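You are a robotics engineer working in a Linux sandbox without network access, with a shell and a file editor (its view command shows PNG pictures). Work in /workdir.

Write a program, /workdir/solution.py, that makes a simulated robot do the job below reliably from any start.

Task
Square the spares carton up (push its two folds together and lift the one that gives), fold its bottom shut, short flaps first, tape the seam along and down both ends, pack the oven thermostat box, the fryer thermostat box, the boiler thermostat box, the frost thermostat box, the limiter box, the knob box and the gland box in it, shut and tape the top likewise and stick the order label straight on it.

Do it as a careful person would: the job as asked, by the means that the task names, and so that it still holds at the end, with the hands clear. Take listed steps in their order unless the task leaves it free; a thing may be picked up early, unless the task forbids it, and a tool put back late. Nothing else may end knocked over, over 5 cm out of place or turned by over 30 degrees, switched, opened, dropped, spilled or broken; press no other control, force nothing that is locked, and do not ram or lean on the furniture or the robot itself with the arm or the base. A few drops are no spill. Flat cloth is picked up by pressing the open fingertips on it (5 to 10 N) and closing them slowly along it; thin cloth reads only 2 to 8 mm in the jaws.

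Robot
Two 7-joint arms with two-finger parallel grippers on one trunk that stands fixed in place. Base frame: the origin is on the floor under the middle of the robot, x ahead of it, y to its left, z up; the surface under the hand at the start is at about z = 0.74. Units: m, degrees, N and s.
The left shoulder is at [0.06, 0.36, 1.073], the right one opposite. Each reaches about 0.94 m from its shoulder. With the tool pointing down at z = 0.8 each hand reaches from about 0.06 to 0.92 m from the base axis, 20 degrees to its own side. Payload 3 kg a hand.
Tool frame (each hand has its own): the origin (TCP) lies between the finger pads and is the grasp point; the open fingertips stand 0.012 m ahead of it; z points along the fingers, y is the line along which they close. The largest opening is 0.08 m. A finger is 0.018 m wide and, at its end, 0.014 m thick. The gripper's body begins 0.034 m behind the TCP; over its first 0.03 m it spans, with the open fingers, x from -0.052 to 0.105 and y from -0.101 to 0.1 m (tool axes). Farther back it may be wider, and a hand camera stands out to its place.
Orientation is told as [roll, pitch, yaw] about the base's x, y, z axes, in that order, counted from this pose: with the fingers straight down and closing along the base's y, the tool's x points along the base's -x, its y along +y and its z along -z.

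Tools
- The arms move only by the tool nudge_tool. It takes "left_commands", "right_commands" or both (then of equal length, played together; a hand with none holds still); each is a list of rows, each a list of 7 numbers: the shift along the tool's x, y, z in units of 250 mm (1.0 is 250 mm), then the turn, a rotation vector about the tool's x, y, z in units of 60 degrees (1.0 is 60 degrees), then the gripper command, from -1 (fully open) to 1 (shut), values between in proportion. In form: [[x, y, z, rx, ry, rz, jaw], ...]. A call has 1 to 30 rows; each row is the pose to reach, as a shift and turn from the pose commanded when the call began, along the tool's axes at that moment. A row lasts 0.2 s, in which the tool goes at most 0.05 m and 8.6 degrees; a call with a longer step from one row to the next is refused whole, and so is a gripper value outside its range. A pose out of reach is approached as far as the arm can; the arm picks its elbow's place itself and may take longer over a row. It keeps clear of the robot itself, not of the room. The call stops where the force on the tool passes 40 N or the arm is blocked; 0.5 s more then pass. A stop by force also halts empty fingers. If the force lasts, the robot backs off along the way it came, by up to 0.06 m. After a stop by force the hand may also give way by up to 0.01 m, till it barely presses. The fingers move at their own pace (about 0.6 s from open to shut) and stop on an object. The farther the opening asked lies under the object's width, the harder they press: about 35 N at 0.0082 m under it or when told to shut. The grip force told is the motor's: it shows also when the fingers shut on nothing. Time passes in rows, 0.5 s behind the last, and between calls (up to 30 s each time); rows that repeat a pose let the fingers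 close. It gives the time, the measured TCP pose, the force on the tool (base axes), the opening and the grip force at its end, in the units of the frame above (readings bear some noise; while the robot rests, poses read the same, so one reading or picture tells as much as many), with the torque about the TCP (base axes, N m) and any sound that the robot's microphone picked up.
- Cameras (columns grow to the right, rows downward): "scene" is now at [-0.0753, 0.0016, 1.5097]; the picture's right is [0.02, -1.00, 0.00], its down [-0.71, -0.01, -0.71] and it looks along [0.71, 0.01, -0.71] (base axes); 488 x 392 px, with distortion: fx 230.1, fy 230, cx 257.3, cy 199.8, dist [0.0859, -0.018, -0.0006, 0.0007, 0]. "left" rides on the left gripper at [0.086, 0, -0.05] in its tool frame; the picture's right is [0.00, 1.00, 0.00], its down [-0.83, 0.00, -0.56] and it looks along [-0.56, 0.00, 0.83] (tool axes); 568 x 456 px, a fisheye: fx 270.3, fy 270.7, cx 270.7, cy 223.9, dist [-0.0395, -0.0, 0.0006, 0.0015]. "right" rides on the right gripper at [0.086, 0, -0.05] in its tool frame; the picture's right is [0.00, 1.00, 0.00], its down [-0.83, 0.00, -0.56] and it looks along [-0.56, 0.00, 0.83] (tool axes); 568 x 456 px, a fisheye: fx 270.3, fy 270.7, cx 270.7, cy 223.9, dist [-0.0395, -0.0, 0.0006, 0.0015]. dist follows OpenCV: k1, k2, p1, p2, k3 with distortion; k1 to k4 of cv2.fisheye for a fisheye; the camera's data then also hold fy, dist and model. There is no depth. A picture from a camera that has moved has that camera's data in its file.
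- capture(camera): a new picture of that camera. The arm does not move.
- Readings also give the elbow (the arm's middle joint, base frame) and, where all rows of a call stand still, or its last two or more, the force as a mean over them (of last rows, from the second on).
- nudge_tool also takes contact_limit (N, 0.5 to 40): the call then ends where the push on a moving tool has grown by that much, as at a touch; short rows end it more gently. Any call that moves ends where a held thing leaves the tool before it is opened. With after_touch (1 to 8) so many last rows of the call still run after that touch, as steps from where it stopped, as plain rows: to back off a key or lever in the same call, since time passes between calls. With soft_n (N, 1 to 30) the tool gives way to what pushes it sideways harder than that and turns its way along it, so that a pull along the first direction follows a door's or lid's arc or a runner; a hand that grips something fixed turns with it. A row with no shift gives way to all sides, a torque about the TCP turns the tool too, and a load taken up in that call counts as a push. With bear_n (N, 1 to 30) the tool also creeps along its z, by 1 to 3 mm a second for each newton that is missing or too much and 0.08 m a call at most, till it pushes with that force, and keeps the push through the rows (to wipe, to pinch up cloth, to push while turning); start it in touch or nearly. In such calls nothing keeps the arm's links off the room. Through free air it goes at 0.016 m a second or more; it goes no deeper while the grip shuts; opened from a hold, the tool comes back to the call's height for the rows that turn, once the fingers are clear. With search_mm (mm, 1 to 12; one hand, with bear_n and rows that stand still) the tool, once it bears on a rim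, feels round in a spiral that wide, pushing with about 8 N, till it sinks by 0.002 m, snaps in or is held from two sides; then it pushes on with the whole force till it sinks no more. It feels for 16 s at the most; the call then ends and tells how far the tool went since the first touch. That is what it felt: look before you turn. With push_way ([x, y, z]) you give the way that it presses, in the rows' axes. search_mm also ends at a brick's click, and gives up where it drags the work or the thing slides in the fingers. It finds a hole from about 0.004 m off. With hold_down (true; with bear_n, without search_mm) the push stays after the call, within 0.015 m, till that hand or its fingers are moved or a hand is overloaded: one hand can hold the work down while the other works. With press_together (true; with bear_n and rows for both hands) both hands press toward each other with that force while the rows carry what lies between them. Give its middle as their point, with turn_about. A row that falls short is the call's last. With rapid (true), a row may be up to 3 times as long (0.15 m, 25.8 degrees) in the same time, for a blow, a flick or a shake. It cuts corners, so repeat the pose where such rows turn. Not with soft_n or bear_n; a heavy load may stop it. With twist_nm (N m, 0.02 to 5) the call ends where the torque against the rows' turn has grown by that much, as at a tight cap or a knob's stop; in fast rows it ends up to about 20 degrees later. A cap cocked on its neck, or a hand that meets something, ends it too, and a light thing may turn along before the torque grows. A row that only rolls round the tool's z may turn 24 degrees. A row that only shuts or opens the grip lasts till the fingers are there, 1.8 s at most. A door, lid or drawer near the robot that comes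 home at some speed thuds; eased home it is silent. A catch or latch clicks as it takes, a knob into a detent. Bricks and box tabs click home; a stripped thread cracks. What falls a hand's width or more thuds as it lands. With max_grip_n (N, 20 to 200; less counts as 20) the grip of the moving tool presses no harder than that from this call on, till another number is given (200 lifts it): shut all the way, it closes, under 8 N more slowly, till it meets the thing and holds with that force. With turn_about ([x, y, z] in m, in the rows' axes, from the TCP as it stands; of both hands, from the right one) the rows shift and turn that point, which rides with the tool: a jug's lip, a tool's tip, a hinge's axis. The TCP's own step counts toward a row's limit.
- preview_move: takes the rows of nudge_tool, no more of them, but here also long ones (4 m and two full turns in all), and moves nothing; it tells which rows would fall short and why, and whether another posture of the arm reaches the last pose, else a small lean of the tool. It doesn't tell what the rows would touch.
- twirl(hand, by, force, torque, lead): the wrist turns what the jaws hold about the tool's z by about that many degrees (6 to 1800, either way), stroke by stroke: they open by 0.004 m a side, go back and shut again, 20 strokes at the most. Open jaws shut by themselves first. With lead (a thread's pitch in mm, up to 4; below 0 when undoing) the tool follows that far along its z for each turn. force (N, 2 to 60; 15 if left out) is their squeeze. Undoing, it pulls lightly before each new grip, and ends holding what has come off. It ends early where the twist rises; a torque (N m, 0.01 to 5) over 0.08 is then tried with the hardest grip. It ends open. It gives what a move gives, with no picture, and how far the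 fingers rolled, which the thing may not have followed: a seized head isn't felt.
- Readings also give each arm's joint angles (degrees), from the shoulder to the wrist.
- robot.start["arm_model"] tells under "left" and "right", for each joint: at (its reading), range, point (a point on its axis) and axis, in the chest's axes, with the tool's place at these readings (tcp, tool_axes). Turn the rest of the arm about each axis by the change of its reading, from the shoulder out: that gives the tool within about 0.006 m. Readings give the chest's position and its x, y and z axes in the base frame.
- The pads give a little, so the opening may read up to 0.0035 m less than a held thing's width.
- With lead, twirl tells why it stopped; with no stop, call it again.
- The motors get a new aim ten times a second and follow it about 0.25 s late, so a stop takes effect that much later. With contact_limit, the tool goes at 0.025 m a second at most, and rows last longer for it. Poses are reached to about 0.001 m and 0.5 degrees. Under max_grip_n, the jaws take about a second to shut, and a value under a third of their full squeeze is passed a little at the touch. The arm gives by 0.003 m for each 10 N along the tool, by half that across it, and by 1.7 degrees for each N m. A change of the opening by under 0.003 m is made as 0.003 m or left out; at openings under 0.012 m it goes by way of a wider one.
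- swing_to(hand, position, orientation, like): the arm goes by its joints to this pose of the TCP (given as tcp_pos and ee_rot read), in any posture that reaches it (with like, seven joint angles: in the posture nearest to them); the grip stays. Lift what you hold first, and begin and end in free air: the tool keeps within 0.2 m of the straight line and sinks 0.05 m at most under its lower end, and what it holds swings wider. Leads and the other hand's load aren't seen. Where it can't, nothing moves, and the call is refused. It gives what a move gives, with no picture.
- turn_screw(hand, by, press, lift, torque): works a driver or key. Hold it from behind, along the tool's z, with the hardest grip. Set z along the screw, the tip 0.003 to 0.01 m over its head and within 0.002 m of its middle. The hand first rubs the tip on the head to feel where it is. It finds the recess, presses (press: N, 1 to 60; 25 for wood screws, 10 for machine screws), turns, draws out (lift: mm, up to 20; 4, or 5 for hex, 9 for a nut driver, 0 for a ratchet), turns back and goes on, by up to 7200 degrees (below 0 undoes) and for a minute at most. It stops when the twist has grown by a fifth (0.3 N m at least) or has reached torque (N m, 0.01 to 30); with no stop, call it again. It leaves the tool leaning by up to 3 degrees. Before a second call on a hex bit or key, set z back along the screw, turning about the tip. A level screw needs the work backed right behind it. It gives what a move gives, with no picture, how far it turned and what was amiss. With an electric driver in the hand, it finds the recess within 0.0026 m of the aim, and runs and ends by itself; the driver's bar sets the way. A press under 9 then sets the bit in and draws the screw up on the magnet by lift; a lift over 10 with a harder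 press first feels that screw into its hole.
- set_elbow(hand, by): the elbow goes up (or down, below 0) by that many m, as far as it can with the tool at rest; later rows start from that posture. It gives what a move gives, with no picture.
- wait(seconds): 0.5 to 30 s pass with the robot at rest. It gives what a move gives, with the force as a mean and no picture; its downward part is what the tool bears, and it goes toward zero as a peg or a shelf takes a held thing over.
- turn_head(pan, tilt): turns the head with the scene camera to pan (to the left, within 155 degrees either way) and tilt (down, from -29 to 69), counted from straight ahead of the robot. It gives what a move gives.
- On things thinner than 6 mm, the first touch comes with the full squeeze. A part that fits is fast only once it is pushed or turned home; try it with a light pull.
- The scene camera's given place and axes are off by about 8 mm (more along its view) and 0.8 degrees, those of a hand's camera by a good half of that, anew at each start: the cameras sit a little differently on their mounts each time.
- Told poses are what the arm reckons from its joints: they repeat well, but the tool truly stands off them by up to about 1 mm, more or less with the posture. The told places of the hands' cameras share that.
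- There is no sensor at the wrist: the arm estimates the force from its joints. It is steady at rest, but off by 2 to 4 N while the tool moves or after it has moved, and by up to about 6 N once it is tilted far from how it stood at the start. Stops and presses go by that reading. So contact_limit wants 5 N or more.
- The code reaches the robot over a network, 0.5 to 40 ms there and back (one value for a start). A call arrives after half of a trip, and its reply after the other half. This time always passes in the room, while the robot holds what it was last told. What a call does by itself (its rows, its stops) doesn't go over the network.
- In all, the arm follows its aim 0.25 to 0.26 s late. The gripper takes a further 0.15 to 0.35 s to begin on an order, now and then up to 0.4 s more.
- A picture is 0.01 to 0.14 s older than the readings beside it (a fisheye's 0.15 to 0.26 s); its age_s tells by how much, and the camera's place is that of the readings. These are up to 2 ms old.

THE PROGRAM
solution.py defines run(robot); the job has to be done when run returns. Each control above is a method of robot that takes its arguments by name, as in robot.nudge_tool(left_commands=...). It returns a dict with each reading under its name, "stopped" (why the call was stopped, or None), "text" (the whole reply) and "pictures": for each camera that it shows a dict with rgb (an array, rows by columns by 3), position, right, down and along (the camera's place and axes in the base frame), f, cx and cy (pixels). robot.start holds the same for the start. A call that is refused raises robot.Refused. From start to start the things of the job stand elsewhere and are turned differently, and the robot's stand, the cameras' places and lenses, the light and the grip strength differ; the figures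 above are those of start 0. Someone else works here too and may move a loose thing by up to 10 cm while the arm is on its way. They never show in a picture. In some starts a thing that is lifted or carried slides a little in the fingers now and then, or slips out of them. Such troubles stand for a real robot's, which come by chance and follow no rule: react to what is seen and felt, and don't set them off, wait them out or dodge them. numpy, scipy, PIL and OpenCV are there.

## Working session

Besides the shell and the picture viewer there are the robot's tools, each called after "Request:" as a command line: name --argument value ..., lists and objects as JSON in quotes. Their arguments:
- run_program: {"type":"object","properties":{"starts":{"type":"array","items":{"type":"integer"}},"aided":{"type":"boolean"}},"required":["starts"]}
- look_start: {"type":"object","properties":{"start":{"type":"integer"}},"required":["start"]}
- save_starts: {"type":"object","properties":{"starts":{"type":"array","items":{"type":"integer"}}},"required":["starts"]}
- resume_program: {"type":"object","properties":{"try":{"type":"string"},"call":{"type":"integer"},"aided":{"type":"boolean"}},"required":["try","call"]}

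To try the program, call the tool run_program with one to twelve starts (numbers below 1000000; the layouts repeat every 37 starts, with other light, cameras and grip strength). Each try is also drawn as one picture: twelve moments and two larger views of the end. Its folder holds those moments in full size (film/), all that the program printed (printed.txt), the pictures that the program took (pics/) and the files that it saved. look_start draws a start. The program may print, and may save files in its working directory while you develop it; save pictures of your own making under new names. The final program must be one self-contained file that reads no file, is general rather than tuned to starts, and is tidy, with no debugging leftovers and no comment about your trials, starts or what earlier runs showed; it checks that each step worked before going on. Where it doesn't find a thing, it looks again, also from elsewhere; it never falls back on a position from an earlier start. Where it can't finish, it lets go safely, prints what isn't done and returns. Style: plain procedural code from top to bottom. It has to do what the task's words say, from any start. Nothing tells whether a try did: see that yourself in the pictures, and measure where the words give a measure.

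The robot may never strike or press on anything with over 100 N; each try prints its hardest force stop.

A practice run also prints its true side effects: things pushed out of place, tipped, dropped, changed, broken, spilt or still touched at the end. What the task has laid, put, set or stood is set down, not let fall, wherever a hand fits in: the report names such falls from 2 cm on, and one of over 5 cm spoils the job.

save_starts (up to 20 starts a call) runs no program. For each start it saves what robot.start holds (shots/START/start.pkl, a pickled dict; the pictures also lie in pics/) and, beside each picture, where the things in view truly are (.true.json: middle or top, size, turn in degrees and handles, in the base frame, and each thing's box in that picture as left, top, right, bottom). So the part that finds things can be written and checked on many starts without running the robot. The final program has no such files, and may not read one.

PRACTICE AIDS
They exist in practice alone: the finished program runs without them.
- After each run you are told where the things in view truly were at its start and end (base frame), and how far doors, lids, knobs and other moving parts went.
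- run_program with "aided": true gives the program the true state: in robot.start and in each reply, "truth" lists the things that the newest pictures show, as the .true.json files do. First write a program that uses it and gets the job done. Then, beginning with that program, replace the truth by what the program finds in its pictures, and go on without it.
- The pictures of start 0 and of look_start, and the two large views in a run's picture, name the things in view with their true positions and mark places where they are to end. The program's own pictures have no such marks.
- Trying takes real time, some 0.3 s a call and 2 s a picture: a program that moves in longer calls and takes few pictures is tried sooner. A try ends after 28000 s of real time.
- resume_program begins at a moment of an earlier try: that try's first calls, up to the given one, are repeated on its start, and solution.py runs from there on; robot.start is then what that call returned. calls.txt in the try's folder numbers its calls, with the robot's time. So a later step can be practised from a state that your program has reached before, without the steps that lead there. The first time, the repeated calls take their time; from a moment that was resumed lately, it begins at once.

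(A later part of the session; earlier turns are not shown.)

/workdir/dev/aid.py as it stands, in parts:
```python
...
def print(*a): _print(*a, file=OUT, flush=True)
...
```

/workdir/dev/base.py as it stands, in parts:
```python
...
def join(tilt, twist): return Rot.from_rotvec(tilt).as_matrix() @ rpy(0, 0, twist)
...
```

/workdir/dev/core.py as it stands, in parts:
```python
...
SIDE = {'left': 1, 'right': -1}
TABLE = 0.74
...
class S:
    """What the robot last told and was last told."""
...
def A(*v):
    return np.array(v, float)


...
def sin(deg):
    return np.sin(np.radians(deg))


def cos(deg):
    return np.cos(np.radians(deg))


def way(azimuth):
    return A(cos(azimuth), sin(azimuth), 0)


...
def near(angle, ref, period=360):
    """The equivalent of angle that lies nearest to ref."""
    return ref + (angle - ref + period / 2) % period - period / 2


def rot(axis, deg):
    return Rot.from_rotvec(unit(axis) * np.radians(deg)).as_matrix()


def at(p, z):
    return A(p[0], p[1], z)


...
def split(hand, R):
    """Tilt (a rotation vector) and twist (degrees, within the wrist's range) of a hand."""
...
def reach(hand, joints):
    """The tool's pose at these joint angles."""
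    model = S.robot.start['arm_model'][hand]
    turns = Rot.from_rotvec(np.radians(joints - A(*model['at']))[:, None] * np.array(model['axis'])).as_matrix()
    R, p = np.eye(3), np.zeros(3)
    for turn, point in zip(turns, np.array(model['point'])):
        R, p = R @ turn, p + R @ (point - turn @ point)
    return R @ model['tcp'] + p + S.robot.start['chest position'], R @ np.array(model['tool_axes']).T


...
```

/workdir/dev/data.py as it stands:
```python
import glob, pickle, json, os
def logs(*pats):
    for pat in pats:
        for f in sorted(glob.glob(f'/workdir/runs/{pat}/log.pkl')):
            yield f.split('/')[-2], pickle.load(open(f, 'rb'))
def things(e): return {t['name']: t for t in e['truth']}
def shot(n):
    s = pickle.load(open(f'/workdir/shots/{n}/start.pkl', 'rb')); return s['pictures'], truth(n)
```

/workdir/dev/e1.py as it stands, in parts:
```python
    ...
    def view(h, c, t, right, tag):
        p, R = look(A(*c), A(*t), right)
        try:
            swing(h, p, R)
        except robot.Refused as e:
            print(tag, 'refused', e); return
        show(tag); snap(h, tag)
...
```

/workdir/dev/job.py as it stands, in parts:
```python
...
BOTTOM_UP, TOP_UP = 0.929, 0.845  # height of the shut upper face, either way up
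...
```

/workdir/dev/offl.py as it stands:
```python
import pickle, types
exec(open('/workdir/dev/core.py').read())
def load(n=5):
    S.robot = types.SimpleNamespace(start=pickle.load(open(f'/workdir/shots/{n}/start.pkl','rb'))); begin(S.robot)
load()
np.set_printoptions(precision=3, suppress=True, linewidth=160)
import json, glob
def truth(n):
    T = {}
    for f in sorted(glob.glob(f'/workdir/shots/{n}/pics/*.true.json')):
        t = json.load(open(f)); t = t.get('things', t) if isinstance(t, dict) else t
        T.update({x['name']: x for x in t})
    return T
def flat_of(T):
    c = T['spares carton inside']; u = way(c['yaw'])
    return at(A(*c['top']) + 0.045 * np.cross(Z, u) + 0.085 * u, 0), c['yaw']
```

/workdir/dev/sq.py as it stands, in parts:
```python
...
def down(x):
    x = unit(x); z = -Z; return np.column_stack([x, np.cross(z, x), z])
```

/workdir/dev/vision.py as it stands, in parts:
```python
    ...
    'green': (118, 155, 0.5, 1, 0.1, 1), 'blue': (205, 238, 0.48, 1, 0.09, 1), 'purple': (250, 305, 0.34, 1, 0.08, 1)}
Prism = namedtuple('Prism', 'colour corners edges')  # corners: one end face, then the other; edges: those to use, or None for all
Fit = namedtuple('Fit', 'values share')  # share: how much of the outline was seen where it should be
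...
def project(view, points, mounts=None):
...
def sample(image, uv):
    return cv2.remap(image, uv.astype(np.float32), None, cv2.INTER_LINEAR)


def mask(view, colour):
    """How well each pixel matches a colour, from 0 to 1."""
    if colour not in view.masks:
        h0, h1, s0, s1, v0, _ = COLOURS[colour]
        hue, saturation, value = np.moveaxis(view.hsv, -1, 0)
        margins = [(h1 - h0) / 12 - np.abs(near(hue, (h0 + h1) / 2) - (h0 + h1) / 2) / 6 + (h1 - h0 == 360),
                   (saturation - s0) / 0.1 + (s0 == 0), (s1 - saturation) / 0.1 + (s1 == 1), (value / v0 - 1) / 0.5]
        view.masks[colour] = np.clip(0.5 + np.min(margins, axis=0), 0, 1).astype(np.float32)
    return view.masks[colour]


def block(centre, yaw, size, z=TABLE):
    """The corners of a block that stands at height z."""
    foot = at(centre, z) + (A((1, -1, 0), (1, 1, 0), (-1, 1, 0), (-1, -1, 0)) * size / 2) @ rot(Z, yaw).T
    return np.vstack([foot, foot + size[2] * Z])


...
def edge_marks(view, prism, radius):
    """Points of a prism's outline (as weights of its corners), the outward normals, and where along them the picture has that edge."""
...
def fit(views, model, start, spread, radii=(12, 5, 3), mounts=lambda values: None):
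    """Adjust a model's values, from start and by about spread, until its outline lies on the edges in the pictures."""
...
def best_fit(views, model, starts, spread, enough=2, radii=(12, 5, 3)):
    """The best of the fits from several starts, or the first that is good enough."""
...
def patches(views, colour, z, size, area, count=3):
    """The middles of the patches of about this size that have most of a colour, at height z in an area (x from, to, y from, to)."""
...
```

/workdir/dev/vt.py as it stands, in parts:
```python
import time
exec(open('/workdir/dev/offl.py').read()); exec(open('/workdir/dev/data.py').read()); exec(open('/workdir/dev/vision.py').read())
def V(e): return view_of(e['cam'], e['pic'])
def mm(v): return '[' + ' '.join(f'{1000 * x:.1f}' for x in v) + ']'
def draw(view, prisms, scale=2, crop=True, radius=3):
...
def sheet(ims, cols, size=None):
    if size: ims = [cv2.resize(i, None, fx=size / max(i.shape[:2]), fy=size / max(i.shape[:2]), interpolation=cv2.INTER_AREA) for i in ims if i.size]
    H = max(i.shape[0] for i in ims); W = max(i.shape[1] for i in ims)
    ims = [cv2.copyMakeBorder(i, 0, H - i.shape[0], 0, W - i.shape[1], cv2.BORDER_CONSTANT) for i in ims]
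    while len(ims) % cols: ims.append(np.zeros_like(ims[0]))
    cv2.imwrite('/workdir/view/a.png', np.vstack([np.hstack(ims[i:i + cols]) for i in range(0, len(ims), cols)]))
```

View /workdir/view/a.png

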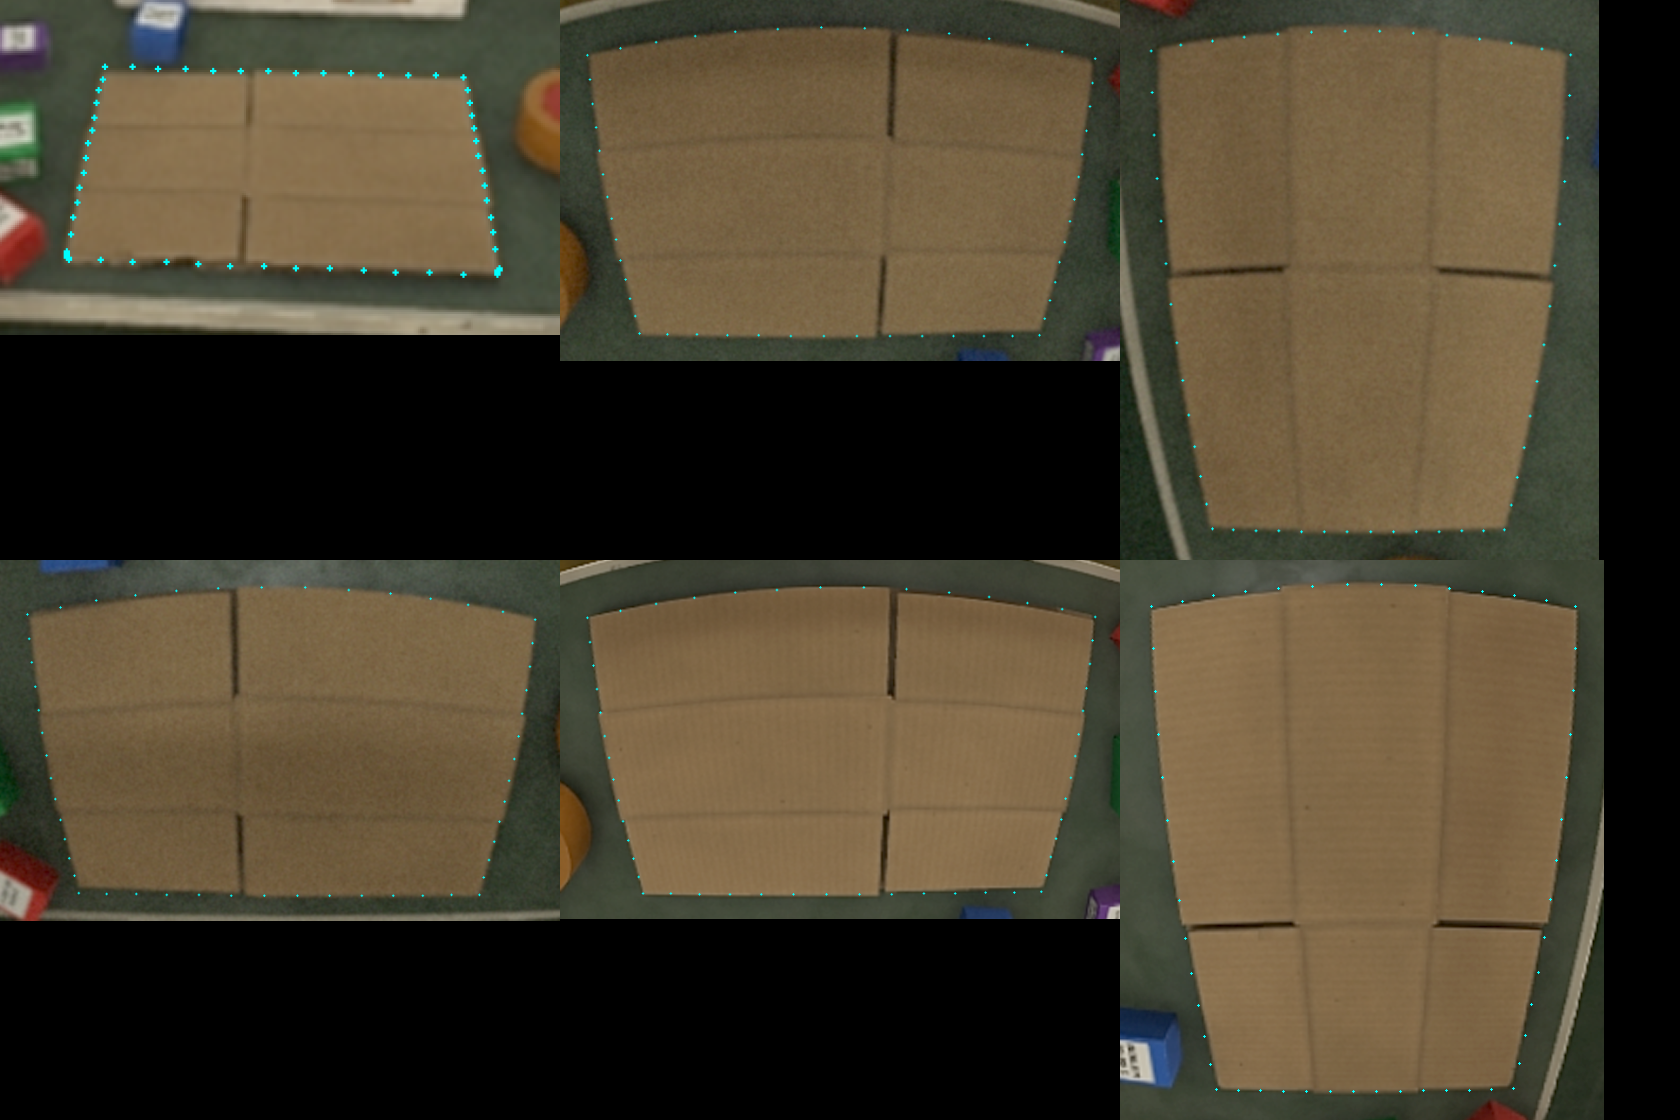

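```bash
cd /workdir/dev; cat > t_flat.py <<'E'
exec(open('vt.py').read())
def flat(v):
    u = way(v[2]); m = A(*v[:2], 0); d = v[3:9]
    long_ = [(1, 2), (3, 0), (5, 6), (7, 4)]
    return [Prism('card', block(m + 0.085 * u, v[2], A(0.236, 0.271 + d[0], 0.004), TABLE + 0.010), long_),
            Prism('card', block(m - 0.12 * u, v[2], A(0.166, 0.263 + d[1], 0.004), TABLE + 0.007), long_),
            Prism('card', block(m + (0.1 + d[2]) * u, v[2], A(0.21, 0.095, 0.008), TABLE + 0.006), [(0, 1), (4, 5)]),
            Prism('card', block(m - (0.1 + d[2]) * u, v[2], A(0.21, 0.095, 0.008), TABLE), [(2, 3), (6, 7)])] + [
            Prism('card', block(m + (0.1 + d[3]) * u + s * 0.095 * way(v[2] + 90), v[2], A(0.206, 0.08, 0.008), TABLE + 0.006), [(0, 1), (4, 5)]) for s in (-1, 1)] + [
            Prism('card', block(m - (0.1 + d[4]) * u + s * 0.095 * way(v[2] + 90), v[2], A(0.206, 0.075, 0.008), TABLE), [(2, 3), (6, 7)]) for s in (-1, 1)]
ims = []
for run, L in logs('076_*', '086_*'):
    S.mounts.clear(); T = things(L[0]); m, yaw = flat_of(T); sc = V(L[0]); t0 = time.time()
    views = [V(e) for e in L[:10] if e['tag'] in ('flat', 'first', 'survey')]; cams = ['left', 'right', 'scene']
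    mounts = lambda v: dict(zip(cams, v[8:].reshape(3, 6)))
    spread = np.r_[0.02, 0.02, 3, [0.003] * 5, np.tile([0.003] * 3 + [0.005] * 3, 2), [0.006] * 3 + [0.01] * 3]
    g = fit(views, flat, np.r_[m[:2], yaw, np.zeros(23)], spread, (14, 8, 4, 3, 3), mounts)
    res = []
    for k, p in enumerate(flat(g.values)):
        r = np.concatenate([(project(v, w @ p.corners) * n).sum(1) - s for v in views[1:7] for w, n, s, _ in [edge_marks(v, p, 3)]]); res.append(np.std(r))
    print(run, mm(g.values[:2] - m[:2]), f'{g.values[2] - yaw:.1f}', mm(g.values[3:8]), f'{g.share:.2f}', *[mm(S.mounts[k]) for k in cams[:2]], np.round(res, 1), f'{time.time() - t0:.1f}s')
E
python3 t_flat.py
```

```text
076_start0 [0.3 1.0] -0.1 [2.0 4.8 0.1 -1.0 -1.1] 0.99 [2.8 -0.3 8.5 -7.0 -2.8 3.2] [3.0 -0.6 7.1 -3.4 -4.9 1.5] [0.3 0.7 0.3 0.2 0.2 0.3 0.3 0.1] 2.3s
076_start14 [0.2 -0.7] -0.0 [0.5 2.8 -1.3 -2.7 -2.3] 0.97 [-6.4 1.1 -2.4 3.0 -3.6 -5.3] [-4.4 0.2 -2.9 -9.4 -1.2 6.0] [0.4 0.8 0.5 0.4 0.5 0.5 0.4 0.4] 2.2s
076_start21 [1.0 0.7] 0.3 [2.7 7.1 1.0 -0.5 -0.3] 0.95 [-2.0 1.9 -11.3 1.5 0.8 -1.6] [-3.4 -1.6 5.1 -2.0 5.3 -13.5] [0.4 1.  0.4 0.4 0.4 0.4 1.  0.4] 2.3s
076_start3 [0.3 0.5] 0.5 [0.6 3.0 -1.1 -2.2 -2.2] 0.93 [2.7 -1.2 3.0 5.7 -1.7 -2.0] [3.3 -3.4 -2.5 1.7 4.0 3.0] [0.5 1.  0.4 0.4 0.5 0.3 0.6 0.4] 2.3s
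076_start33 [-1.3 0.9] -0.1 [1.9 5.0 -0.2 -1.2 -1.4] 0.98 [0.8 3.8 -3.5 -4.2 -3.0 -4.4] [2.1 2.1 1.4 2.7 8.6 -6.7] [0.3 0.6 0.3 0.4 0.5 0.3 0.5 0.4] 2.3s
076_start8 [-2.3 -1.5] -0.3 [1.4 4.7 -1.4 -2.5 -2.6] 0.95 [-0.8 2.5 2.4 3.1 -0.1 2.2] [-2.1 -7.6 1.4 7.8 -1.8 5.1] [0.7 0.9 0.3 0.4 0.3 0.3 0.5 0.4] 2.3s
086_start14 [0.4 -0.6] -0.1 [0.9 2.5 -0.9 -2.4 -2.1] 0.99 [-4.9 0.2 -2.7 0.2 -6.1 -4.5] [-4.6 0.6 -3.2 -8.4 -2.5 9.5] [0.3 0.6 0.4 0.4 0.4 0.5 0.4 0.4] 2.3s
086_start21 [1.0 0.5] 0.3 [2.1 6.5 0.5 -1.0 -0.8] 0.96 [-2.3 1.3 -10.2 0.6 1.0 -1.4] [-3.0 -1.5 6.0 -0.9 4.6 -13.6] [0.3 1.  0.4 0.4 0.4 0.3 1.  0.3] 2.2s
086_start3 [0.2 0.4] 0.5 [0.6 3.2 -1.1 -2.2 -2.3] 0.93 [3.1 -0.2 3.1 7.2 -1.9 -2.3] [3.5 -3.5 -2.5 1.3 3.7 2.3] [0.6 1.1 0.5 0.4 0.5 0.4 0.6 0.4] 2.2s
086_start33 [-1.2 0.7] -0.1 [1.7 4.7 -0.4 -1.4 -1.5] 0.98 [1.1 3.8 -3.0 -4.6 -3.7 -4.3] [3.4 2.3 1.6 3.4 7.6 -7.2] [0.3 0.6 0.2 0.3 0.3 0.3 0.5 0.3] 2.3s
```

```bash
cd /workdir/dev; cat > see.py <<'E'


def flat_carton(v):
    """The upper layer of the flat carton: a long wall with its flaps, and a short one that slopes down to the left fold."""
    middle, u = at(v, 0), way(v[2])
    long = block(middle + 0.085 * u, v[2], A(0.236, 0.272, 0.004), TABLE + 0.01)
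    short = block(middle - 0.12 * u, v[2], A(0.166, 0.267, 0.004), TABLE + 0.01)
    return [Prism('card', long, [(0, 1), (1, 2), (3, 0), (4, 5), (5, 6), (7, 4)]),
            Prism('card', short - 0.006 * np.outer([0, 0, 1, 1] * 2, Z), [(1, 2), (2, 3), (3, 0), (5, 6), (6, 7), (7, 4)])]


def adjust_cameras(views, v):
    """Work out how the cameras sit on their mounts from several views of the flat carton."""
    cameras = sorted({view.camera for view in views})
    spread = np.r_[0.02, 0.02, 3, *(A(0.003, 0.003, 0.005, 0.005, 0.005, 0.005) * (2 if camera == 'scene' else 1) for camera in cameras)]
    return fit(views, flat_carton, np.r_[v, np.zeros(6 * len(cameras))], spread, (14, 8, 4, 3, 3),
               lambda values: dict(zip(cameras, values[3:].reshape(-1, 6))))


def standing_carton(top, grow=0, lift=0):
    """The upright edges of the walls and the edges that rest on the table, for a place, a turn and a skew."""
    def model(v):
        def ring(z):
            return at(v, z) + A((1, -1), (1, 1), (-1, 1), (-1, -1)) @ A((LONG + CARD + grow) * way(v[2]), (WIDE + CARD + grow) * way(v[2] + 90 + v[3]))

        foot = ring(TABLE + 0.002 + lift)
        return [Prism('card', np.vstack([ring(top - 0.1), ring(top - 0.008)]), [(i, i + 4) for i in range(4)]),
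                Prism('card', np.vstack([foot, foot + 0.08 * Z]), [(i, (i + 1) % 4) for i in range(4)])]
    return model
E
cat >> vt.py <<'E'
LONG, WIDE, CARD, FLAP = 0.120, 0.085, 0.004, 0.085; BOTTOM_UP, TOP_UP = 0.929, 0.845
exec(open('/workdir/dev/see.py').read())
def calib(L):
    S.mounts.clear(); m, yaw = flat_of(things(L[0]))
    g = adjust_cameras([V(e) for e in L[:10] if e['tag'] in ('flat', 'first', 'survey')], A(*m[:2], yaw)); return g, m, yaw
def carton_truth(T):
    a = {''.join(w[0] for w in n[14:].split()): t['now'] for n, t in T.items() if n.startswith('spares carton') and 'now' in t}
    th = a.get('lw') or a.get('rw') or 180 - a.get('bw', 90)
    if 'spares carton inside' in T:
        c = T['spares carton inside']; up = 1 if c['top'][2] > 0.85 else -1; u = way(c['yaw']); n = up * np.cross(Z, u)
        return at(A(*c['top']) - 0.085 * n + 0.085 * (cos(th) * u + sin(th) * n), 0), c['yaw'], th, up, a
    c = T['spares carton']; up = 1 if c['centre'][2] > 0.84 else -1; u = way(c['yaw']); n = up * np.cross(Z, u)
    return at(A(*c['centre']) + 0.002 * n + 0.085 * (cos(th) * u + sin(th) * n), 0), c['yaw'], th, up, a
def looks(L):
    i = 0
    while i < len(L):
        if L[i]['tag'] == 'look' and L[i]['cam'] == 'scene':
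            j = i + 1
            while j < len(L) and L[j]['tag'] == 'look' and L[j]['cam'] != 'scene': j += 1
            T = {}
            for e in L[i:j]: T.update(things(e))
            yield i, L[i:j], T; i = j
        else: i += 1
E
cat > t_st.py <<'E'
exec(open('vt.py').read())
for run, L in logs('086_*', '076_start0', '076_start8'):
    g, m, yaw = calib(L); print(run, mm(g.values[:2] - m[:2]), f'{g.values[2] - yaw:.1f} {g.share:.2f}', *[mm(S.mounts[k]) for k in S.mounts]); out = []
    for i, E, T in looks(L):
        c, yaw, th, up, a = carton_truth(T)
        top = BOTTOM_UP if i < 68 else TOP_UP
        views = [V(e) for e in E if e['cam'] != 'scene' or len(E) == 2]
        f = fit(views, lambda v: standing_carton(top, v[4], v[5])(v), A(*c[:2], yaw, 0, 0, 0) + A(0.008, -0.008, 3, 0, 0, 0), A(0.02, 0.02, 8, 10, 0.003, 0.003 * (len(E) == 3) + 1e-5), (14, 6, 3))
        out.append(f"{i}{'*' * (len(E) == 2)}:{mm(f.values[:2] - c[:2])} {f.values[2] - yaw:.1f} sk{f.values[3]:.0f}/{up * (th - 90):.0f} {mm(f.values[4:])} {f.share:.2f}")
    print('   ' + ' | '.join(out[:12] + out[-4:] if len(out) > 16 else out))
E
python3 t_st.py
```

```text
086_start14 [0.5 -0.9] -0.1 0.96 [-4.8 1.7 -3.9 2.9 -5.9 -5.5] [-4.5 0.3 -4.1 -10.2 -2.9 8.5] [0.8 -3.0 4.8 3.1 2.7 9.0]
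   25:[-0.6 -0.3] 0.1 sk13/12 [-1.7 1.0] 0.95 | 29:[-0.5 -0.8] -0.5 sk-1/-1 [-1.7 1.1] 0.97 | 38:[-0.9 -1.1] -0.7 sk-1/-1 [-1.7 1.2] 0.91 | 47:[-0.6 -0.4] -0.8 sk0/0 [-1.6 0.3] 0.93 | 51:[-1.3 -0.8] -0.4 sk-0/-0 [-2.0 -2.2] 1.00 | 62:[-1.6 -1.3] -0.2 sk-0/-0 [-2.0 -2.0] 1.00 | 70:[-0.5 -1.1] -0.3 sk-0/0 [-2.0 -0.1] 0.95 | 75:[-0.7 -0.8] -0.3 sk-0/0 [-1.8 0.2] 0.95 | 83*:[0.1 2.3] -0.8 sk1/0 [-1.2 0.0] 0.84 | 89*:[0.4 1.4] -0.4 sk1/0 [-1.1 0.0] 0.86 | 95*:[0.5 1.6] -0.3 sk1/0 [-1.1 0.0] 0.84 | 101*:[0.6 1.4] -0.5 sk1/0 [-1.1 0.0] 0.86 | 124:[-0.2 -1.1] -0.3 sk1/0 [-1.7 3.0] 0.78 | 133:[-0.6 -1.2] -0.4 sk0/0 [-1.8 3.9] 0.81 | 142:[-0.7 -0.1] -0.9 sk0/0 [-1.8 3.4] 0.82 | 146:[-1.6 -1.0] -0.3 sk-1/0 [-2.1 0.5] 0.95
086_start21 [1.0 0.7] 0.3 0.92 [-2.1 1.8 -8.5 2.7 -0.4 -2.1] [-3.1 -0.8 7.6 1.6 4.2 -12.3] [1.4 -1.4 10.0 -4.6 6.2 3.6]
   23:[0.2 0.2] -0.6 sk13/13 [-1.4 -1.7] 0.97 | 27:[0.1 1.3] -0.1 sk-0/-0 [-1.4 -1.9] 0.98 | 36:[0.3 0.6] -0.9 sk0/0 [-1.4 -2.5] 0.99 | 45:[1.5 0.6] -0.6 sk0/0 [-1.3 -2.3] 0.98 | 49:[2.5 -1.1] -0.1 sk-1/-2 [-0.3 -3.8] 0.76
086_start3 [0.1 0.3] 0.6 0.89 [2.4 -0.1 1.9 7.2 -0.3 -2.7] [3.9 -3.2 -3.4 0.9 3.9 1.2] [-4.5 3.7 2.0 -8.0 -11.8 9.8]
   27:[-0.1 -0.9] 1.1 sk12/13 [-1.7 0.5] 0.99 | 31:[-0.4 -1.3] 1.3 sk-1/0 [-1.7 0.8] 1.00 | 40:[0.4 -0.7] 1.9 sk-2/-0 [-1.7 0.5] 0.99 | 49:[-0.2 -0.5] 1.5 sk-1/0 [-1.5 -0.5] 0.99 | 53:[-1.4 -0.5] 0.1 sk1/-0 [-1.9 -1.3] 0.98 | 64:[-0.5 -0.9] 0.2 sk2/-0 [-1.8 -1.5] 0.98 | 72:[0.3 -0.3] 0.2 sk2/0 [-1.7 -0.3] 1.00 | 77:[-0.6 -1.0] 0.4 sk2/0 [-1.9 -0.6] 1.00 | 85*:[0.1 1.1] 1.4 sk-1/0 [-1.2 0.0] 0.86 | 91*:[0.7 2.8] 0.9 sk-1/0 [-1.0 0.0] 0.86 | 97*:[0.7 2.6] 0.7 sk-1/0 [-1.1 0.0] 0.88 | 103*:[0.8 2.7] 0.8 sk-1/0 [-1.1 0.0] 0.86 | 126:[0.2 0.2] 1.0 sk-1/0 [-1.7 2.7] 0.82 | 135:[-0.0 -1.1] 1.8 sk-1/0 [-1.8 3.3] 0.81 | 144:[-0.1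 -0.8] 1.4 sk-1/0 [-1.6 2.8] 0.82 | 148:[-0.8 -1.0] -0.1 sk2/0 [-1.9 -0.3] 1.00
086_start33 [-1.3 0.4] -0.1 0.96 [0.9 4.0 -2.6 -3.4 -3.7 -4.4] [3.4 2.3 2.2 3.8 8.2 -7.2] [3.8 -2.2 -5.2 -6.8 5.7 -11.1]
   25:[0.8 1.1] 1.1 sk12/13 [-1.6 0.2] 0.99 | 29:[-0.0 0.6] 0.5 sk-1/-1 [-1.5 -0.5] 0.99 | 38:[0.5 1.3] 0.8 sk-2/-1 [-1.6 -0.6] 0.99 | 47:[1.3 1.3] 0.9 sk-1/-0 [-1.6 -1.0] 0.99 | 51:[-0.5 2.2] 0.5 sk1/-0 [-1.6 -2.6] 0.98 | 62:[-0.0 1.6] 0.4 sk0/-0 [-1.7 -3.8] 0.97 | 70:[0.8 2.0] 0.7 sk1/0 [-1.7 -2.0] 1.00 | 75:[-0.0 1.3] -0.0 sk1/0 [-1.6 -0.7] 1.00 | 83*:[2.0 3.5] 0.2 sk1/0 [-0.9 0.0] 0.84 | 89*:[1.6 3.5] 0.0 sk1/0 [-0.8 0.0] 0.84 | 95*:[1.8 3.1] 0.1 sk1/0 [-0.9 0.0] 0.85 | 101*:[1.8 3.6] -0.1 sk1/0 [-0.7 0.0] 0.85 | 126:[-0.2 0.8] 0.8 sk-0/0 [-1.5 1.9] 0.82 | 135:[0.7 0.7] 0.7 sk-0/0 [-1.6 2.1] 0.81 | 144:[0.5 1.7] 0.5 sk-0/0 [-1.6 2.1] 0.81 | 148:[0.5 2.0] 0.7 sk0/0 [-1.6 -1.8] 0.98
076_start0 [0.2 1.0] -0.0 0.97 [3.0 1.1 9.4 -3.2 -3.0 2.7] [2.9 -0.9 8.0 -3.6 -4.6 1.9] [1.3 2.5 -2.8 -1.5 2.3 6.6]
   21:[-0.4 1.4] 0.6 sk8/8 [-1.6 -0.7] 0.97 | 25:[-0.1 1.8] 0.8 sk-1/-0 [-1.6 -1.3] 0.98 | 34:[-1.9 0.4] -0.3 sk-1/-1 [-1.4 -0.5] 0.93 | 43:[0.1 0.6] 0.6 sk-1/0 [-1.7 -1.1] 0.98 | 47:[-0.6 2.0] 0.0 sk0/-0 [-1.6 -4.6] 0.98
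076_start8 [-2.2 -1.8] -0.3 0.87 [-0.8 1.9 1.9 0.1 -0.5 4.1] [-1.5 -6.1 1.1 10.8 -3.1 5.9] [5.8 -5.2 5.7 -6.0 15.5 1.0]
   27:[0.2 -0.0] 0.2 sk13/13 [-2.0 1.1] 0.99 | 31:[-1.0 0.4] 0.4 sk-1/-1 [-2.0 1.1] 0.98 | 40:[-2.6 -0.8] -0.8 sk0/0 [-1.5 2.0] 0.94 | 49:[-0.6 0.7] 0.5 sk-0/-0 [-2.0 0.9] 0.99 | 53:[-0.3 -1.4] 0.1 sk-1/-0 [-2.4 -2.2] 0.97
```

```bash
cd /workdir/dev; python3 - <<'E'
s=open('see.py').read()
s=s[:s.index('def standing_carton')]+'''def standing_carton(top):
    """The upright edges of the walls and the edges that rest on the table, for a place, a turn and a skew."""
    def model(v):
        def ring(long, wide, z):
            return at(v, z) + A((1, -1), (1, 1), (-1, 1), (-1, -1)) @ A((LONG + long) * way(v[2]), (WIDE + wide) * way(v[2] + 90 + v[3]))

        return [Prism('card', np.vstack([ring(0.0023, 0.0023, z) for z in (top - 0.1, top - 0.008)]), [(i, i + 4) for i in range(4)]),
                Prism('card', np.vstack([ring(0.0012, 0.003, z) for z in (TABLE + 0.002, top)]), [(i, (i + 1) % 4) for i in range(4)])]
    return model


def flap(hinge, inn, half, angle):
    """A flap that is folded in by angle, without the edges along its hinge."""
    face = [hinge + radius * (inn * sin(angle) + Z * cos(angle)) + thick * (Z * sin(angle) - inn * cos(angle))
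            for radius, thick in ((0, 0), (FLAP, 0), (FLAP, CARD), (0, CARD))]
    return Prism('card', np.vstack([face + side * half * np.cross(Z, inn) for side in (-1, 1)]), [(0, 1), (2, 3), (4, 5), (6, 7), (1, 5), (2, 6)])


def long_flap_angle(views, centre, inn, top):
    def model(v):
        return [flap(at(centre, top - CARD) - WIDE * inn, inn, LONG - 0.002, v[0])]

    return best_fit(views, model, [[angle] for angle in range(-15, 95, 8)], A(10), radii=(5, 3))


def short_flap_edge(view, centre, inn, top):
    """How marked an edge the view has where the short flap on its side ends when it is down."""
    tips = at(centre, top - 0.002) + np.linspace(-0.015, 0.015, 9)[:, None, None] * np.cross(Z, inn) + (FLAP - LONG + np.arange(-0.03, 0.03, 0.002))[:, None] * inn
    colours = np.log(sample(view.rgb, project(view, tips)) + 0.04)
    return np.median(np.abs(colours[:, 6:] - colours[:, :-6]).max(2).max(1))
'''
open('see.py','w').write(s)
E
cat > t_fl.py <<'E'
exec(open('vt.py').read())
for run, L in logs('086_*', '076_start0', '076_start8'):
    g, m, yaw = calib(L); out = []
    for i, E, T in looks(L):
        if len(E) < 3: continue
        c, yaw, th, up, a = carton_truth(T); top = BOTTOM_UP if i < 68 else TOP_UP
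        views = [V(e) for e in E if e['cam'] != 'scene']
        f = fit(views, standing_carton(top), A(*c[:2], yaw, 0) + A(0.008, -0.008, 3, 0), A(0.02, 0.02, 8, 10 if i < 28 else 0.1), (14, 6, 3))
        cc, yy = at(f.values, 0), f.values[2]; k = 'b' if i < 68 else 't'
        fl = [long_flap_angle(views, cc, s * way(yy + 90), top) for s in (up, -up)]
        sh = [short_flap_edge(v, cc, way(near(yy, -90 * SIDE[v.camera])if 0 else near(yy, -90 * SIDE[v.camera], 180)), top) for v in views] if abs(sin(yy)) > 0.7 else []
        out.append(f"{i}:{mm(cc[:2] - c[:2])} {yy - yaw:.1f} {f.share:.2f} L " + ' '.join(f"{x.values[0]:.0f}/{a.get(n + k + 'f', np.nan):.0f}({x.share:.1f})" for x, n in zip(fl, 'fb')) + (f" S{a.get('l' + k + 'f', np.nan):.0f} {np.round(sh, 1)}" if sh else ''))
    print(run, ' | '.join(out))
E
python3 t_fl.py
```

```text
086_start14 25:[-0.6 -0.3] 0.1 0.95 L -1/nan(0.4) -4/nan(0.2) S0 [0.1 0. ] | 29:[-0.5 -0.7] -0.4 0.95 L 0/nan(0.5) 2/nan(0.4) S48 [0.1 0. ] | 38:[-0.8 -1.2] -0.6 0.91 L 42/nan(0.6) 3/nan(0.4) S88 [1.6 2.1] | 47:[-0.6 -0.5] -0.8 0.93 L 41/nan(0.6) 43/nan(0.7) S87 [1.8 2.1] | 51:[-1.3 -0.9] -0.8 1.00 L 39/41(0.4) 43/42(0.5) | 62:[-1.5 -1.3] -0.5 1.00 L 86/90(0.3) 65/90(0.3) | 70:[-0.6 -1.1] -0.5 0.97 L -3/0(0.4) -1/1(0.4) | 75:[-0.8 -0.7] -0.5 0.96 L -6/-9(0.2) -9/-9(0.5) | 124:[-0.2 -1.0] -0.4 0.80 L -8/-9(0.7) -8/-8(0.7) S0 [0.2 0.4] | 133:[-0.6 -0.7] -0.6 0.83 L -8/-9(0.6) 41/42(0.5) S87 [0.8 1.9] | 142:[-0.7 0.2] -0.9 0.87 L 42/43(0.6) 34/35(0.5) S87 [1.2 1.9] | 146:[-1.6 -0.9] -0.9 0.94 L 43/42(0.7) 34/35(0.5)
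086_start21 23:[0.2 -0.6] -0.6 0.72 L -3/nan(0.3) -4/nan(0.2) S0 [0.  0.1] | 27:[0.2 1.0] 0.4 0.76 L 1/nan(0.8) 1/nan(0.5) S48 [0.  0.1] | 36:[0.3 -0.1] -1.0 0.68 L 43/nan(0.4) 0/nan(0.5) S86 [1.9 2.2] | 45:[1.4 -0.4] -0.7 0.72 L 42/nan(0.4) 45/nan(0.5) S87 [2.  2.2] | 49:[0.3 1.4] -0.1 0.63 L 41/nan(0.4) 43/43(0.4) S89 [0.6 0.1]
086_start3 27:[-0.1 -0.9] 1.2 0.99 L -2/nan(0.4) 6/nan(0.1) S0 [0.  0.1] | 31:[-0.5 -1.3] 1.6 0.99 L 3/nan(0.4) 1/nan(0.4) S49 [0. 0.] | 40:[0.4 -0.6] 2.4 0.92 L 19/nan(0.3) 2/nan(0.4) S87 [2.3 2.3] | 49:[-0.2 -0.4] 1.9 0.92 L 46/nan(0.3) 41/nan(0.4) S87 [2.4 2.4] | 53:[-1.7 -0.4] 0.7 0.97 L 38/40(0.3) 41/41(0.6) | 64:[-1.3 -0.8] 0.8 0.81 L 65/90(0.3) 66/90(0.4) | 72:[-0.0 -0.3] 0.6 0.91 L -10/1(0.4) -2/1(0.5) | 77:[-0.9 -1.0] 0.8 0.84 L -13/-8(0.3) -10/-9(0.4) | 126:[0.2 0.1] 1.2 0.82 L -8/-8(0.5) -7/-9(0.4) S0 [0.1 0.9] | 135:[0.0 -1.3] 2.1 0.77 L -10/-8(0.4) 19/42(0.3) S86 [0.8 2.2] | 144:[-0.1 -1.0] 1.6 0.84 L 42/43(0.4) 33/34(0.2) S87 [1.  2.3] | 148:[-1.3 -1.3] 0.4 0.91 L 43/42(0.7) 35/35(0.5)
086_start33 25:[0.8 1.0] 1.2 0.99 L -2/nan(0.4) -8/nan(0.1) S0 [0. 0.] | 29:[-0.1 0.6] 0.9 0.87 L 3/nan(0.5) 1/nan(0.5) S47 [0. 0.] | 38:[0.6 1.0] 1.3 0.88 L 42/nan(0.6) 1/nan(0.5) S88 [2.3 2.2] | 47:[1.3 1.2] 1.2 0.89 L 40/nan(0.6) 41/nan(0.4) S87 [2.5 2.2] | 51:[-0.5 1.7] 1.3 0.88 L 41/40(0.4) 41/42(0.5) | 62:[-0.0 1.6] 1.3 0.84 L 86/90(0.3) 67/90(0.3) | 70:[0.9 2.1] 1.1 1.00 L -3/1(0.5) -3/0(0.5) | 75:[0.0 1.3] 0.5 1.00 L -9/-9(0.3) -9/-8(0.5) | 126:[-0.2 0.8] 0.9 0.82 L -9/-9(0.7) -8/-8(0.8) S0 [0.9 0.6] | 135:[0.7 0.7] 0.8 0.81 L -10/-9(0.6) 42/42(0.5) S86 [0.8 1.7] | 144:[0.5 1.6] 0.6 0.82 L 42/43(0.6) 35/35(0.5) S87 [0.9 1.9] | 148:[0.5 2.1] 0.7 0.98 L 42/42(0.7) 34/35(0.6)
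076_start0 21:[-0.4 1.4] 0.7 0.92 L -2/nan(0.5) -1/nan(0.2) S0 [0.  0.1] | 25:[-0.1 1.7] 1.0 0.90 L -1/nan(0.4) 2/nan(0.4) S48 [0.  0.1] | 34:[-2.3 0.1] -0.3 0.87 L 8/nan(0.6) 0/nan(0.4) S75 [0.1 0.1] | 43:[0.2 0.9] 0.8 0.95 L 9/nan(0.6) 8/nan(0.5) S73 [0.  0.1] | 47:[-0.6 1.1] 0.7 0.76 L 7/8(0.6) 4/8(0.4)
076_start8 27:[0.2 -0.0] 0.3 0.99 L -1/nan(0.5) -5/nan(0.2) S0 [0.  0.1] | 31:[-1.1 0.4] 0.4 0.99 L -1/nan(0.5) 1/nan(0.4) S48 [0. 0.] | 40:[-2.3 -0.6] -0.7 0.94 L 9/nan(0.6) 0/nan(0.4) S72 [0. 0.] | 49:[-0.8 0.7] 0.5 0.99 L 11/nan(0.6) 10/nan(0.5) S74 [0. 0.] | 53:[-0.2 -1.3] -0.1 0.96 L 12/6(0.3) 6/6(0.4)
```

```bash
cd /workdir/dev; cat > t_j.py <<'E'
exec(open('vt.py').read())
for run, L in logs('086_*'):
    g, m, yaw = calib(L); old = dict(S.mounts)
    fv = [V(e) for e in L[:10] if e['tag'] in ('flat', 'survey') and e['cam'] != 'scene']
    i, E, T = list(looks(L))[3]; c, cy, th, up, a = carton_truth(T); sv = [V(e) for e in E[1:]]
    items = [(v, 0) for v in fv] + [(v, 1) for v in sv]
    mod = lambda v, k: flat_carton(v[:3]) if k == 0 else standing_carton(BOTTOM_UP)(np.r_[v[3:6], 0])
    mo = lambda v: {'left': v[6:12], 'right': v[12:18]}
    v0 = np.r_[g.values[:3], c[:2], cy, np.zeros(12)]; sp = np.r_[.02, .02, 3, .02, .02, 3, np.tile([.003, .003, .005, .005, .005, .005], 2)]
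    v = np.r_[v0[:6], old['left'], old['right']]
    for r in (6, 4, 3):
        S.mounts.update(mo(v)); marks = [(vw, k, j, *edge_marks(vw, p, r)) for vw, k in items for j, p in enumerate(mod(v, k))]
        def res(v): return np.r_[np.concatenate([((project(vw, w @ mod(v, k)[j].corners, mo(v)) * n).sum(1) - s) * (1 + 2 * k) for vw, k, j, w, n, s, _ in marks]), (v - v0) / sp]
        v = least_squares(res, v, x_scale=sp, loss='soft_l1').x
    print(run, f'flat yaw {g.values[2] - yaw:.2f} -> {v[2] - yaw:.2f}; standing {v[5] - cy:.2f}', mm(v[3:5] - c[:2]))
    for k in ('left', 'right'): print('   ', mm(old[k]), mm(mo(v)[k]))
    for mt in (old, mo(v)):
        S.mounts.update(mt); vv = v if mt is not old else np.r_[g.values[:3], v[3:]]
        print('    rms', [round(float(np.sqrt(np.mean(np.concatenate([(project(vw, w @ p.corners) * n).sum(1) - s for p in mod(vv, k) for w, n, s, _ in [edge_marks(vw, p, 3)]]) ** 2))), 2) for vw, k in items])
print(L[1]['pic'].keys(), L[1]['pic']['age_s'], L[1]['pic']['right'], L[1]['pic']['position'])
for e in L[1:7] + L[26:28]:
    p, R = e['pose'][e['cam']]; print(e['cam'], e['pic']['age_s'], mm(R.T @ (e['pic']['position'] - p)), np.round(R.T @ e['pic']['along'], 4), np.round(R.T @ e['pic']['right'], 4))
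E
python3 t_j.py
```

```text
086_start14 flat yaw -0.12 -> -0.14; standing -0.82 [-0.6 -0.5]
    [-4.8 1.7 -3.9 2.9 -5.9 -5.5] [-4.4 1.3 -3.3 2.8 -7.0 -5.3]
    [-4.5 0.3 -4.1 -10.2 -2.9 8.5] [-4.6 0.9 -3.9 -8.0 -2.7 9.8]
    rms [0.65, 0.63, 0.67, 0.7, 0.8, 0.75, 0.57, 0.65, 0.9, 0.74]
    rms [0.63, 0.67, 0.69, 0.7, 0.71, 0.73, 0.58, 0.67, 0.85, 0.67]
086_start21 flat yaw 0.28 -> 0.36; standing -0.55 [1.4 0.3]
    [-2.1 1.8 -8.5 2.7 -0.4 -2.1] [-1.4 2.9 -7.1 7.4 -1.1 -4.2]
    [-3.1 -0.8 7.6 1.6 4.2 -12.3] [-3.3 -0.4 8.8 4.1 5.5 -11.7]
    rms [0.82, 0.87, 0.87, 1.0, 0.81, 0.78, 0.87, 0.94, 1.34, 1.16]
    rms [0.86, 1.04, 0.95, 0.94, 0.87, 0.93, 0.87, 0.87, 0.91, 0.71]
086_start3 flat yaw 0.56 -> 0.57; standing 1.63 [-0.1 -0.4]
    [2.4 -0.1 1.9 7.2 -0.3 -2.7] [1.5 1.9 2.6 12.3 1.0 -2.3]
    [3.9 -3.2 -3.4 0.9 3.9 1.2] [3.4 -2.9 -3.0 2.7 4.4 1.6]
    rms [1.19, 0.64, 0.89, 0.85, 0.66, 0.91, 0.56, 0.63, 0.73, 0.89]
    rms [1.2, 0.69, 0.83, 0.79, 0.7, 1.04, 0.56, 0.6, 0.57, 0.73]
086_start33 flat yaw -0.06 -> -0.04; standing 1.04 [1.3 1.2]
    [0.9 4.0 -2.6 -3.4 -3.7 -4.4] [0.6 5.4 -1.9 0.7 -3.1 -4.8]
    [3.4 2.3 2.2 3.8 8.2 -7.2] [3.2 3.6 2.8 7.8 8.2 -7.0]
    rms [0.66, 0.66, 0.7, 0.66, 0.6, 0.73, 0.77, 0.59, 0.83, 0.78]
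    rms [0.68, 0.73, 0.68, 0.63, 0.66, 0.79, 0.74, 0.6, 0.64, 0.63]
dict_keys(['position', 'right', 'down', 'along', 'f', 'cx', 'cy', 'fy', 'dist', 'model', 'age_s', 'rgb']) 0.21 [0.    1.    0.003] [0.439 0.003 1.1  ]
left 0.21 [86.6 0.6 -50.4] [-0.562  0.001  0.827] [-0.     1.    -0.001]
left 0.226 [86.8 -0.2 -50.1] [-0.561 -0.     0.828] [-0.  1.  0.]
left 0.212 [85.9 -0.6 -50.2] [-0.564 -0.001  0.826] [-0.001  1.     0.001]
right 0.211 [85.8 -0.5 -50.1] [-0.562  0.001  0.827] [-0.     1.    -0.001]
right 0.231 [86.6 -0.4 -49.9] [-0.563  0.     0.827] [-0.001  1.    -0.001]
right 0.237 [86.6 0.7 -50.1] [-0.563 -0.002  0.826] [-0.001  1.     0.002]
left 0.238 [85.9 0.1 -50.9] [-0.563  0.     0.826] [ 0.  1. -0.]
right 0.235 [85.6 0.5 -50.9] [-0.562 -0.     0.828] [-0.001  1.    -0.   ]
```

```bash
cd /workdir/dev; python3 - <<'E'
s=open('vision.py').read()
old=s[s.index("        view.masks[colour] = np.clip(0.5"):s.index("    return view.masks[colour]")]
new='''        match = np.clip(0.5 + np.min(margins, axis=0), 0, 1).astype(np.float32)
        if colour == 'white':
            match *= 1 - cv2.dilate(np.max([mask(view, other) for other in PAINTS], axis=0), None)
        if colour == 'white' or colour in PAINTS:
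            blobs = cv2.morphologyEx(np.uint8(match > 0.5), cv2.MORPH_CLOSE, np.ones((3, 3)))
            for contour in cv2.findContours(blobs, cv2.RETR_LIST, cv2.CHAIN_APPROX_SIMPLE)[0]:
                if colour in PAINTS or cv2.contourArea(contour) < 9000:
                    cv2.fillPoly(match, [cv2.convexHull(contour) if colour in PAINTS else contour], 1)
        view.masks[colour] = match
'''
s=s.replace(old,new).replace("Prism = namedtuple","PAINTS = ('red', 'orange', 'yellow', 'green', 'blue', 'purple')  # what these enclose, such as a printed label, counts with them\nPrism = namedtuple")
open('vision.py','w').write(s)
s=open('see.py').read()
old=s[s.index("def flat_carton"):s.index("def adjust_cameras")]
new='''SHORT_EDGES = True
def flat_carton(v):
    """The outer edges of the flat carton's upper flaps; the short ones slope down to the left fold."""
    prisms = []
    for side, rim in ((1, [(1, 2), (5, 6)]), (-1, [(3, 0), (7, 4)])):
        long, short = (block(at(v, 0) + rot(Z, v[2]) @ A(along, side * (0.051 + depth / 2), 0), v[2], A(length, depth, 0.004), TABLE + 0.01)
                       for along, length, depth in ((0.085, 0.233, 0.085), (-0.12, 0.163, 0.0825)))
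        prisms += [Prism('card', long, rim + [(0, 1), (4, 5)]), Prism('card', short - 0.006 * np.outer([0, 0, 1, 1] * 2, Z), rim * SHORT_EDGES + [(2, 3), (6, 7)])]
    return prisms


'''
s=s.replace(old,new)
s+='''

BOXES = {'oven thermostat': ('red', 0.052, 0.074, 0.040), 'fryer thermostat': ('yellow', 0.052, 0.074, 0.040),
         'boiler thermostat': ('blue', 0.052, 0.074, 0.040), 'frost thermostat': ('green', 0.052, 0.074, 0.040),
         'limiter': ('orange', 0.046, 0.060, 0.036), 'knob': ('white', 0.048, 0.050, 0.042), 'gland': ('purple', 0.046, 0.060, 0.030)}
Block = namedtuple('Block', 'centre yaw size')  # stands on the table; size[0] lies along yaw


def box_in(views, name, area):
    """The box that fits the views best, lying on whichever face, and how well."""
    colour, a, b, c = BOXES[name]
    best, places = (0, None), patches(views, colour, TABLE + 0.03, 0.06, area)
    for size, doubt in (((a, b, c), 0), ((c, b, a), 0.15), ((c, a, b), 0.15)):
        if best[0] < 0.8:
            found = best_fit(views, lambda v: [Prism(colour, block(v, v[2], A(*size)), None)],
                             [(*place[:2], yaw) for place in places for yaw in range(0, 180, 30)], A(0.02, 0.02, 40), 0.93, (12, 8, 4, 3))
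            if found.share - doubt > best[0]:
                best = found.share - doubt, Block(at(found.values, 0), found.values[2], size)
    return best
'''
open('see.py','w').write(s)
E
cat > t_box.py <<'E'
exec(open('vt.py').read()); import sys
SHORT_EDGES = int(sys.argv[1]); ims = []; EE = []; ES = []
for run, L in logs('086_*', '076_start0', '076_start8'):
    g, m, yaw = calib(L); out = []; t0 = time.time()
    def rep(name, T, views, area, acc):
        sh, b = box_in(views, name, area); t = T[name + ' box']
        if b is None: out.append(f'{name[:4]} NONE'); ims.append(draw(views[-1], [Prism('', block(t['centre'], t['yaw'], A(*t['size'])), None)])); return
        d = b.centre[:2] - t['centre'][:2]; a = near(b.yaw - t['yaw'], 0, 90 if name == 'knob' else 180); acc.append([*(1000 * d), a])
        if sh < 0.8 or np.abs(d).max() > 0.0025 or abs(a) > 2.5:
            out.append(f"{name[:4]}{mm(d)}{a:.0f} {sh:.2f}" + ('' if b.size == BOXES[name][1:] else ' TIP') + (f" tilt{t['tilt']}" if t['tilt'] else ''))
            if sh < 0.7: ims.append(draw(views[-1], [Prism('', block(b.centre, b.yaw, A(*b.size)), None)]))
    T = {}
    for e in L[7:10]: T.update(things(e))
    sv = [V(L[8])]
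    for name in BOXES: rep(name, T, sv, (0.44, 0.97, -0.2, 0.64), ES)
    out.append('|')
    for e in L:
        if e['tag'].startswith('box ') and e['cam'] != 'scene' and e['tag'][4:] + ' box' in things(e):
            p, R = e['pose'][e['cam']]; q = p + 0.09 * R[:, 2]
            rep(e['tag'][4:], things(e), [V(e)], (q[0] - 0.14, q[0] + 0.14, q[1] - 0.14, q[1] + 0.14), EE)
    print(run, f'{g.share:.2f} {time.time() - t0:.0f}s', ' '.join(out))
print('survey', np.median(np.abs(ES), 0), np.percentile(np.abs(ES), 90, 0), 'hover', len(EE), np.median(np.abs(EE), 0), np.percentile(np.abs(EE), 90, 0))
if ims: sheet(ims[:18], 6, 250)
E
python3 t_box.py 0 | tail -1; python3 t_box.py 1
```

```text
survey [1.173 1.314 0.746] [4.483 3.147 2.754] hover 38 [0.644 0.924 0.357] [3.689 2.704 0.963]
086_start14 0.99 2s boil[-0.5 -2.8]-2 0.93 fros[-4.9 2.5]0 0.66 TIP glan[0.3 -2.5]-1 1.00 | knob[1.0 0.8]-0 0.65 glan[1.1 -1.1]-1 0.76
086_start21 0.94 1s boil[14.0 10.0]-85 0.43 fros[14.5 -2.3]-88 0.44 | boil[-0.9 1.5]1 0.67
086_start3 0.91 3s frye[-4.8 3.5]1 0.70 TIP glan[-3.2 -0.3]0 1.00 | boil[-3.0 1.4]-0 1.00 knob[-0.5 -3.1]0 0.77 knob[-2.7 -2.4]8 0.59 oven[-0.9 -2.7]0 1.00
086_start33 0.98 3s knob[71.6 -170.0]-14 0.31 glan[-0.2 1.6]-1 0.73 | frye[-0.7 -0.1]0 0.74 knob[-0.8 0.4]0 0.57
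076_start0 0.99 2s oven[2.5 2.7]0 1.00 frye[2.3 2.0]1 0.75 fros[0.9 3.1]0 0.89 limi[3.1 1.9]-2 0.77 knob[5.9 2.1]-1 0.52 glan[2.9 2.1]1 0.92 |
076_start8 0.93 5s oven[1.2 -0.1]-3 0.94 frye[1.3 -1.8]1 0.78 boil[-0.4 -1.7]0 0.77 fros[1.0 -1.5]-2 0.67 glan[-0.9 -2.7]-2 0.92 | knob[-0.1 -2.1]-1 0.79 knob[5.0 -13.7]-28 0.42 tilt90 knob[6.8 1.8]-32 0.70 tilt90 knob[-0.7 -6.1]-21 0.32 TIP tilt90 knob[6.5 -2.3]-7 0.65 tilt90
survey [1.244 1.511 0.712] [4.899 2.832 2.3  ] hover 38 [0.768 1.098 0.358] [2.798 2.54  6.93 ]
```

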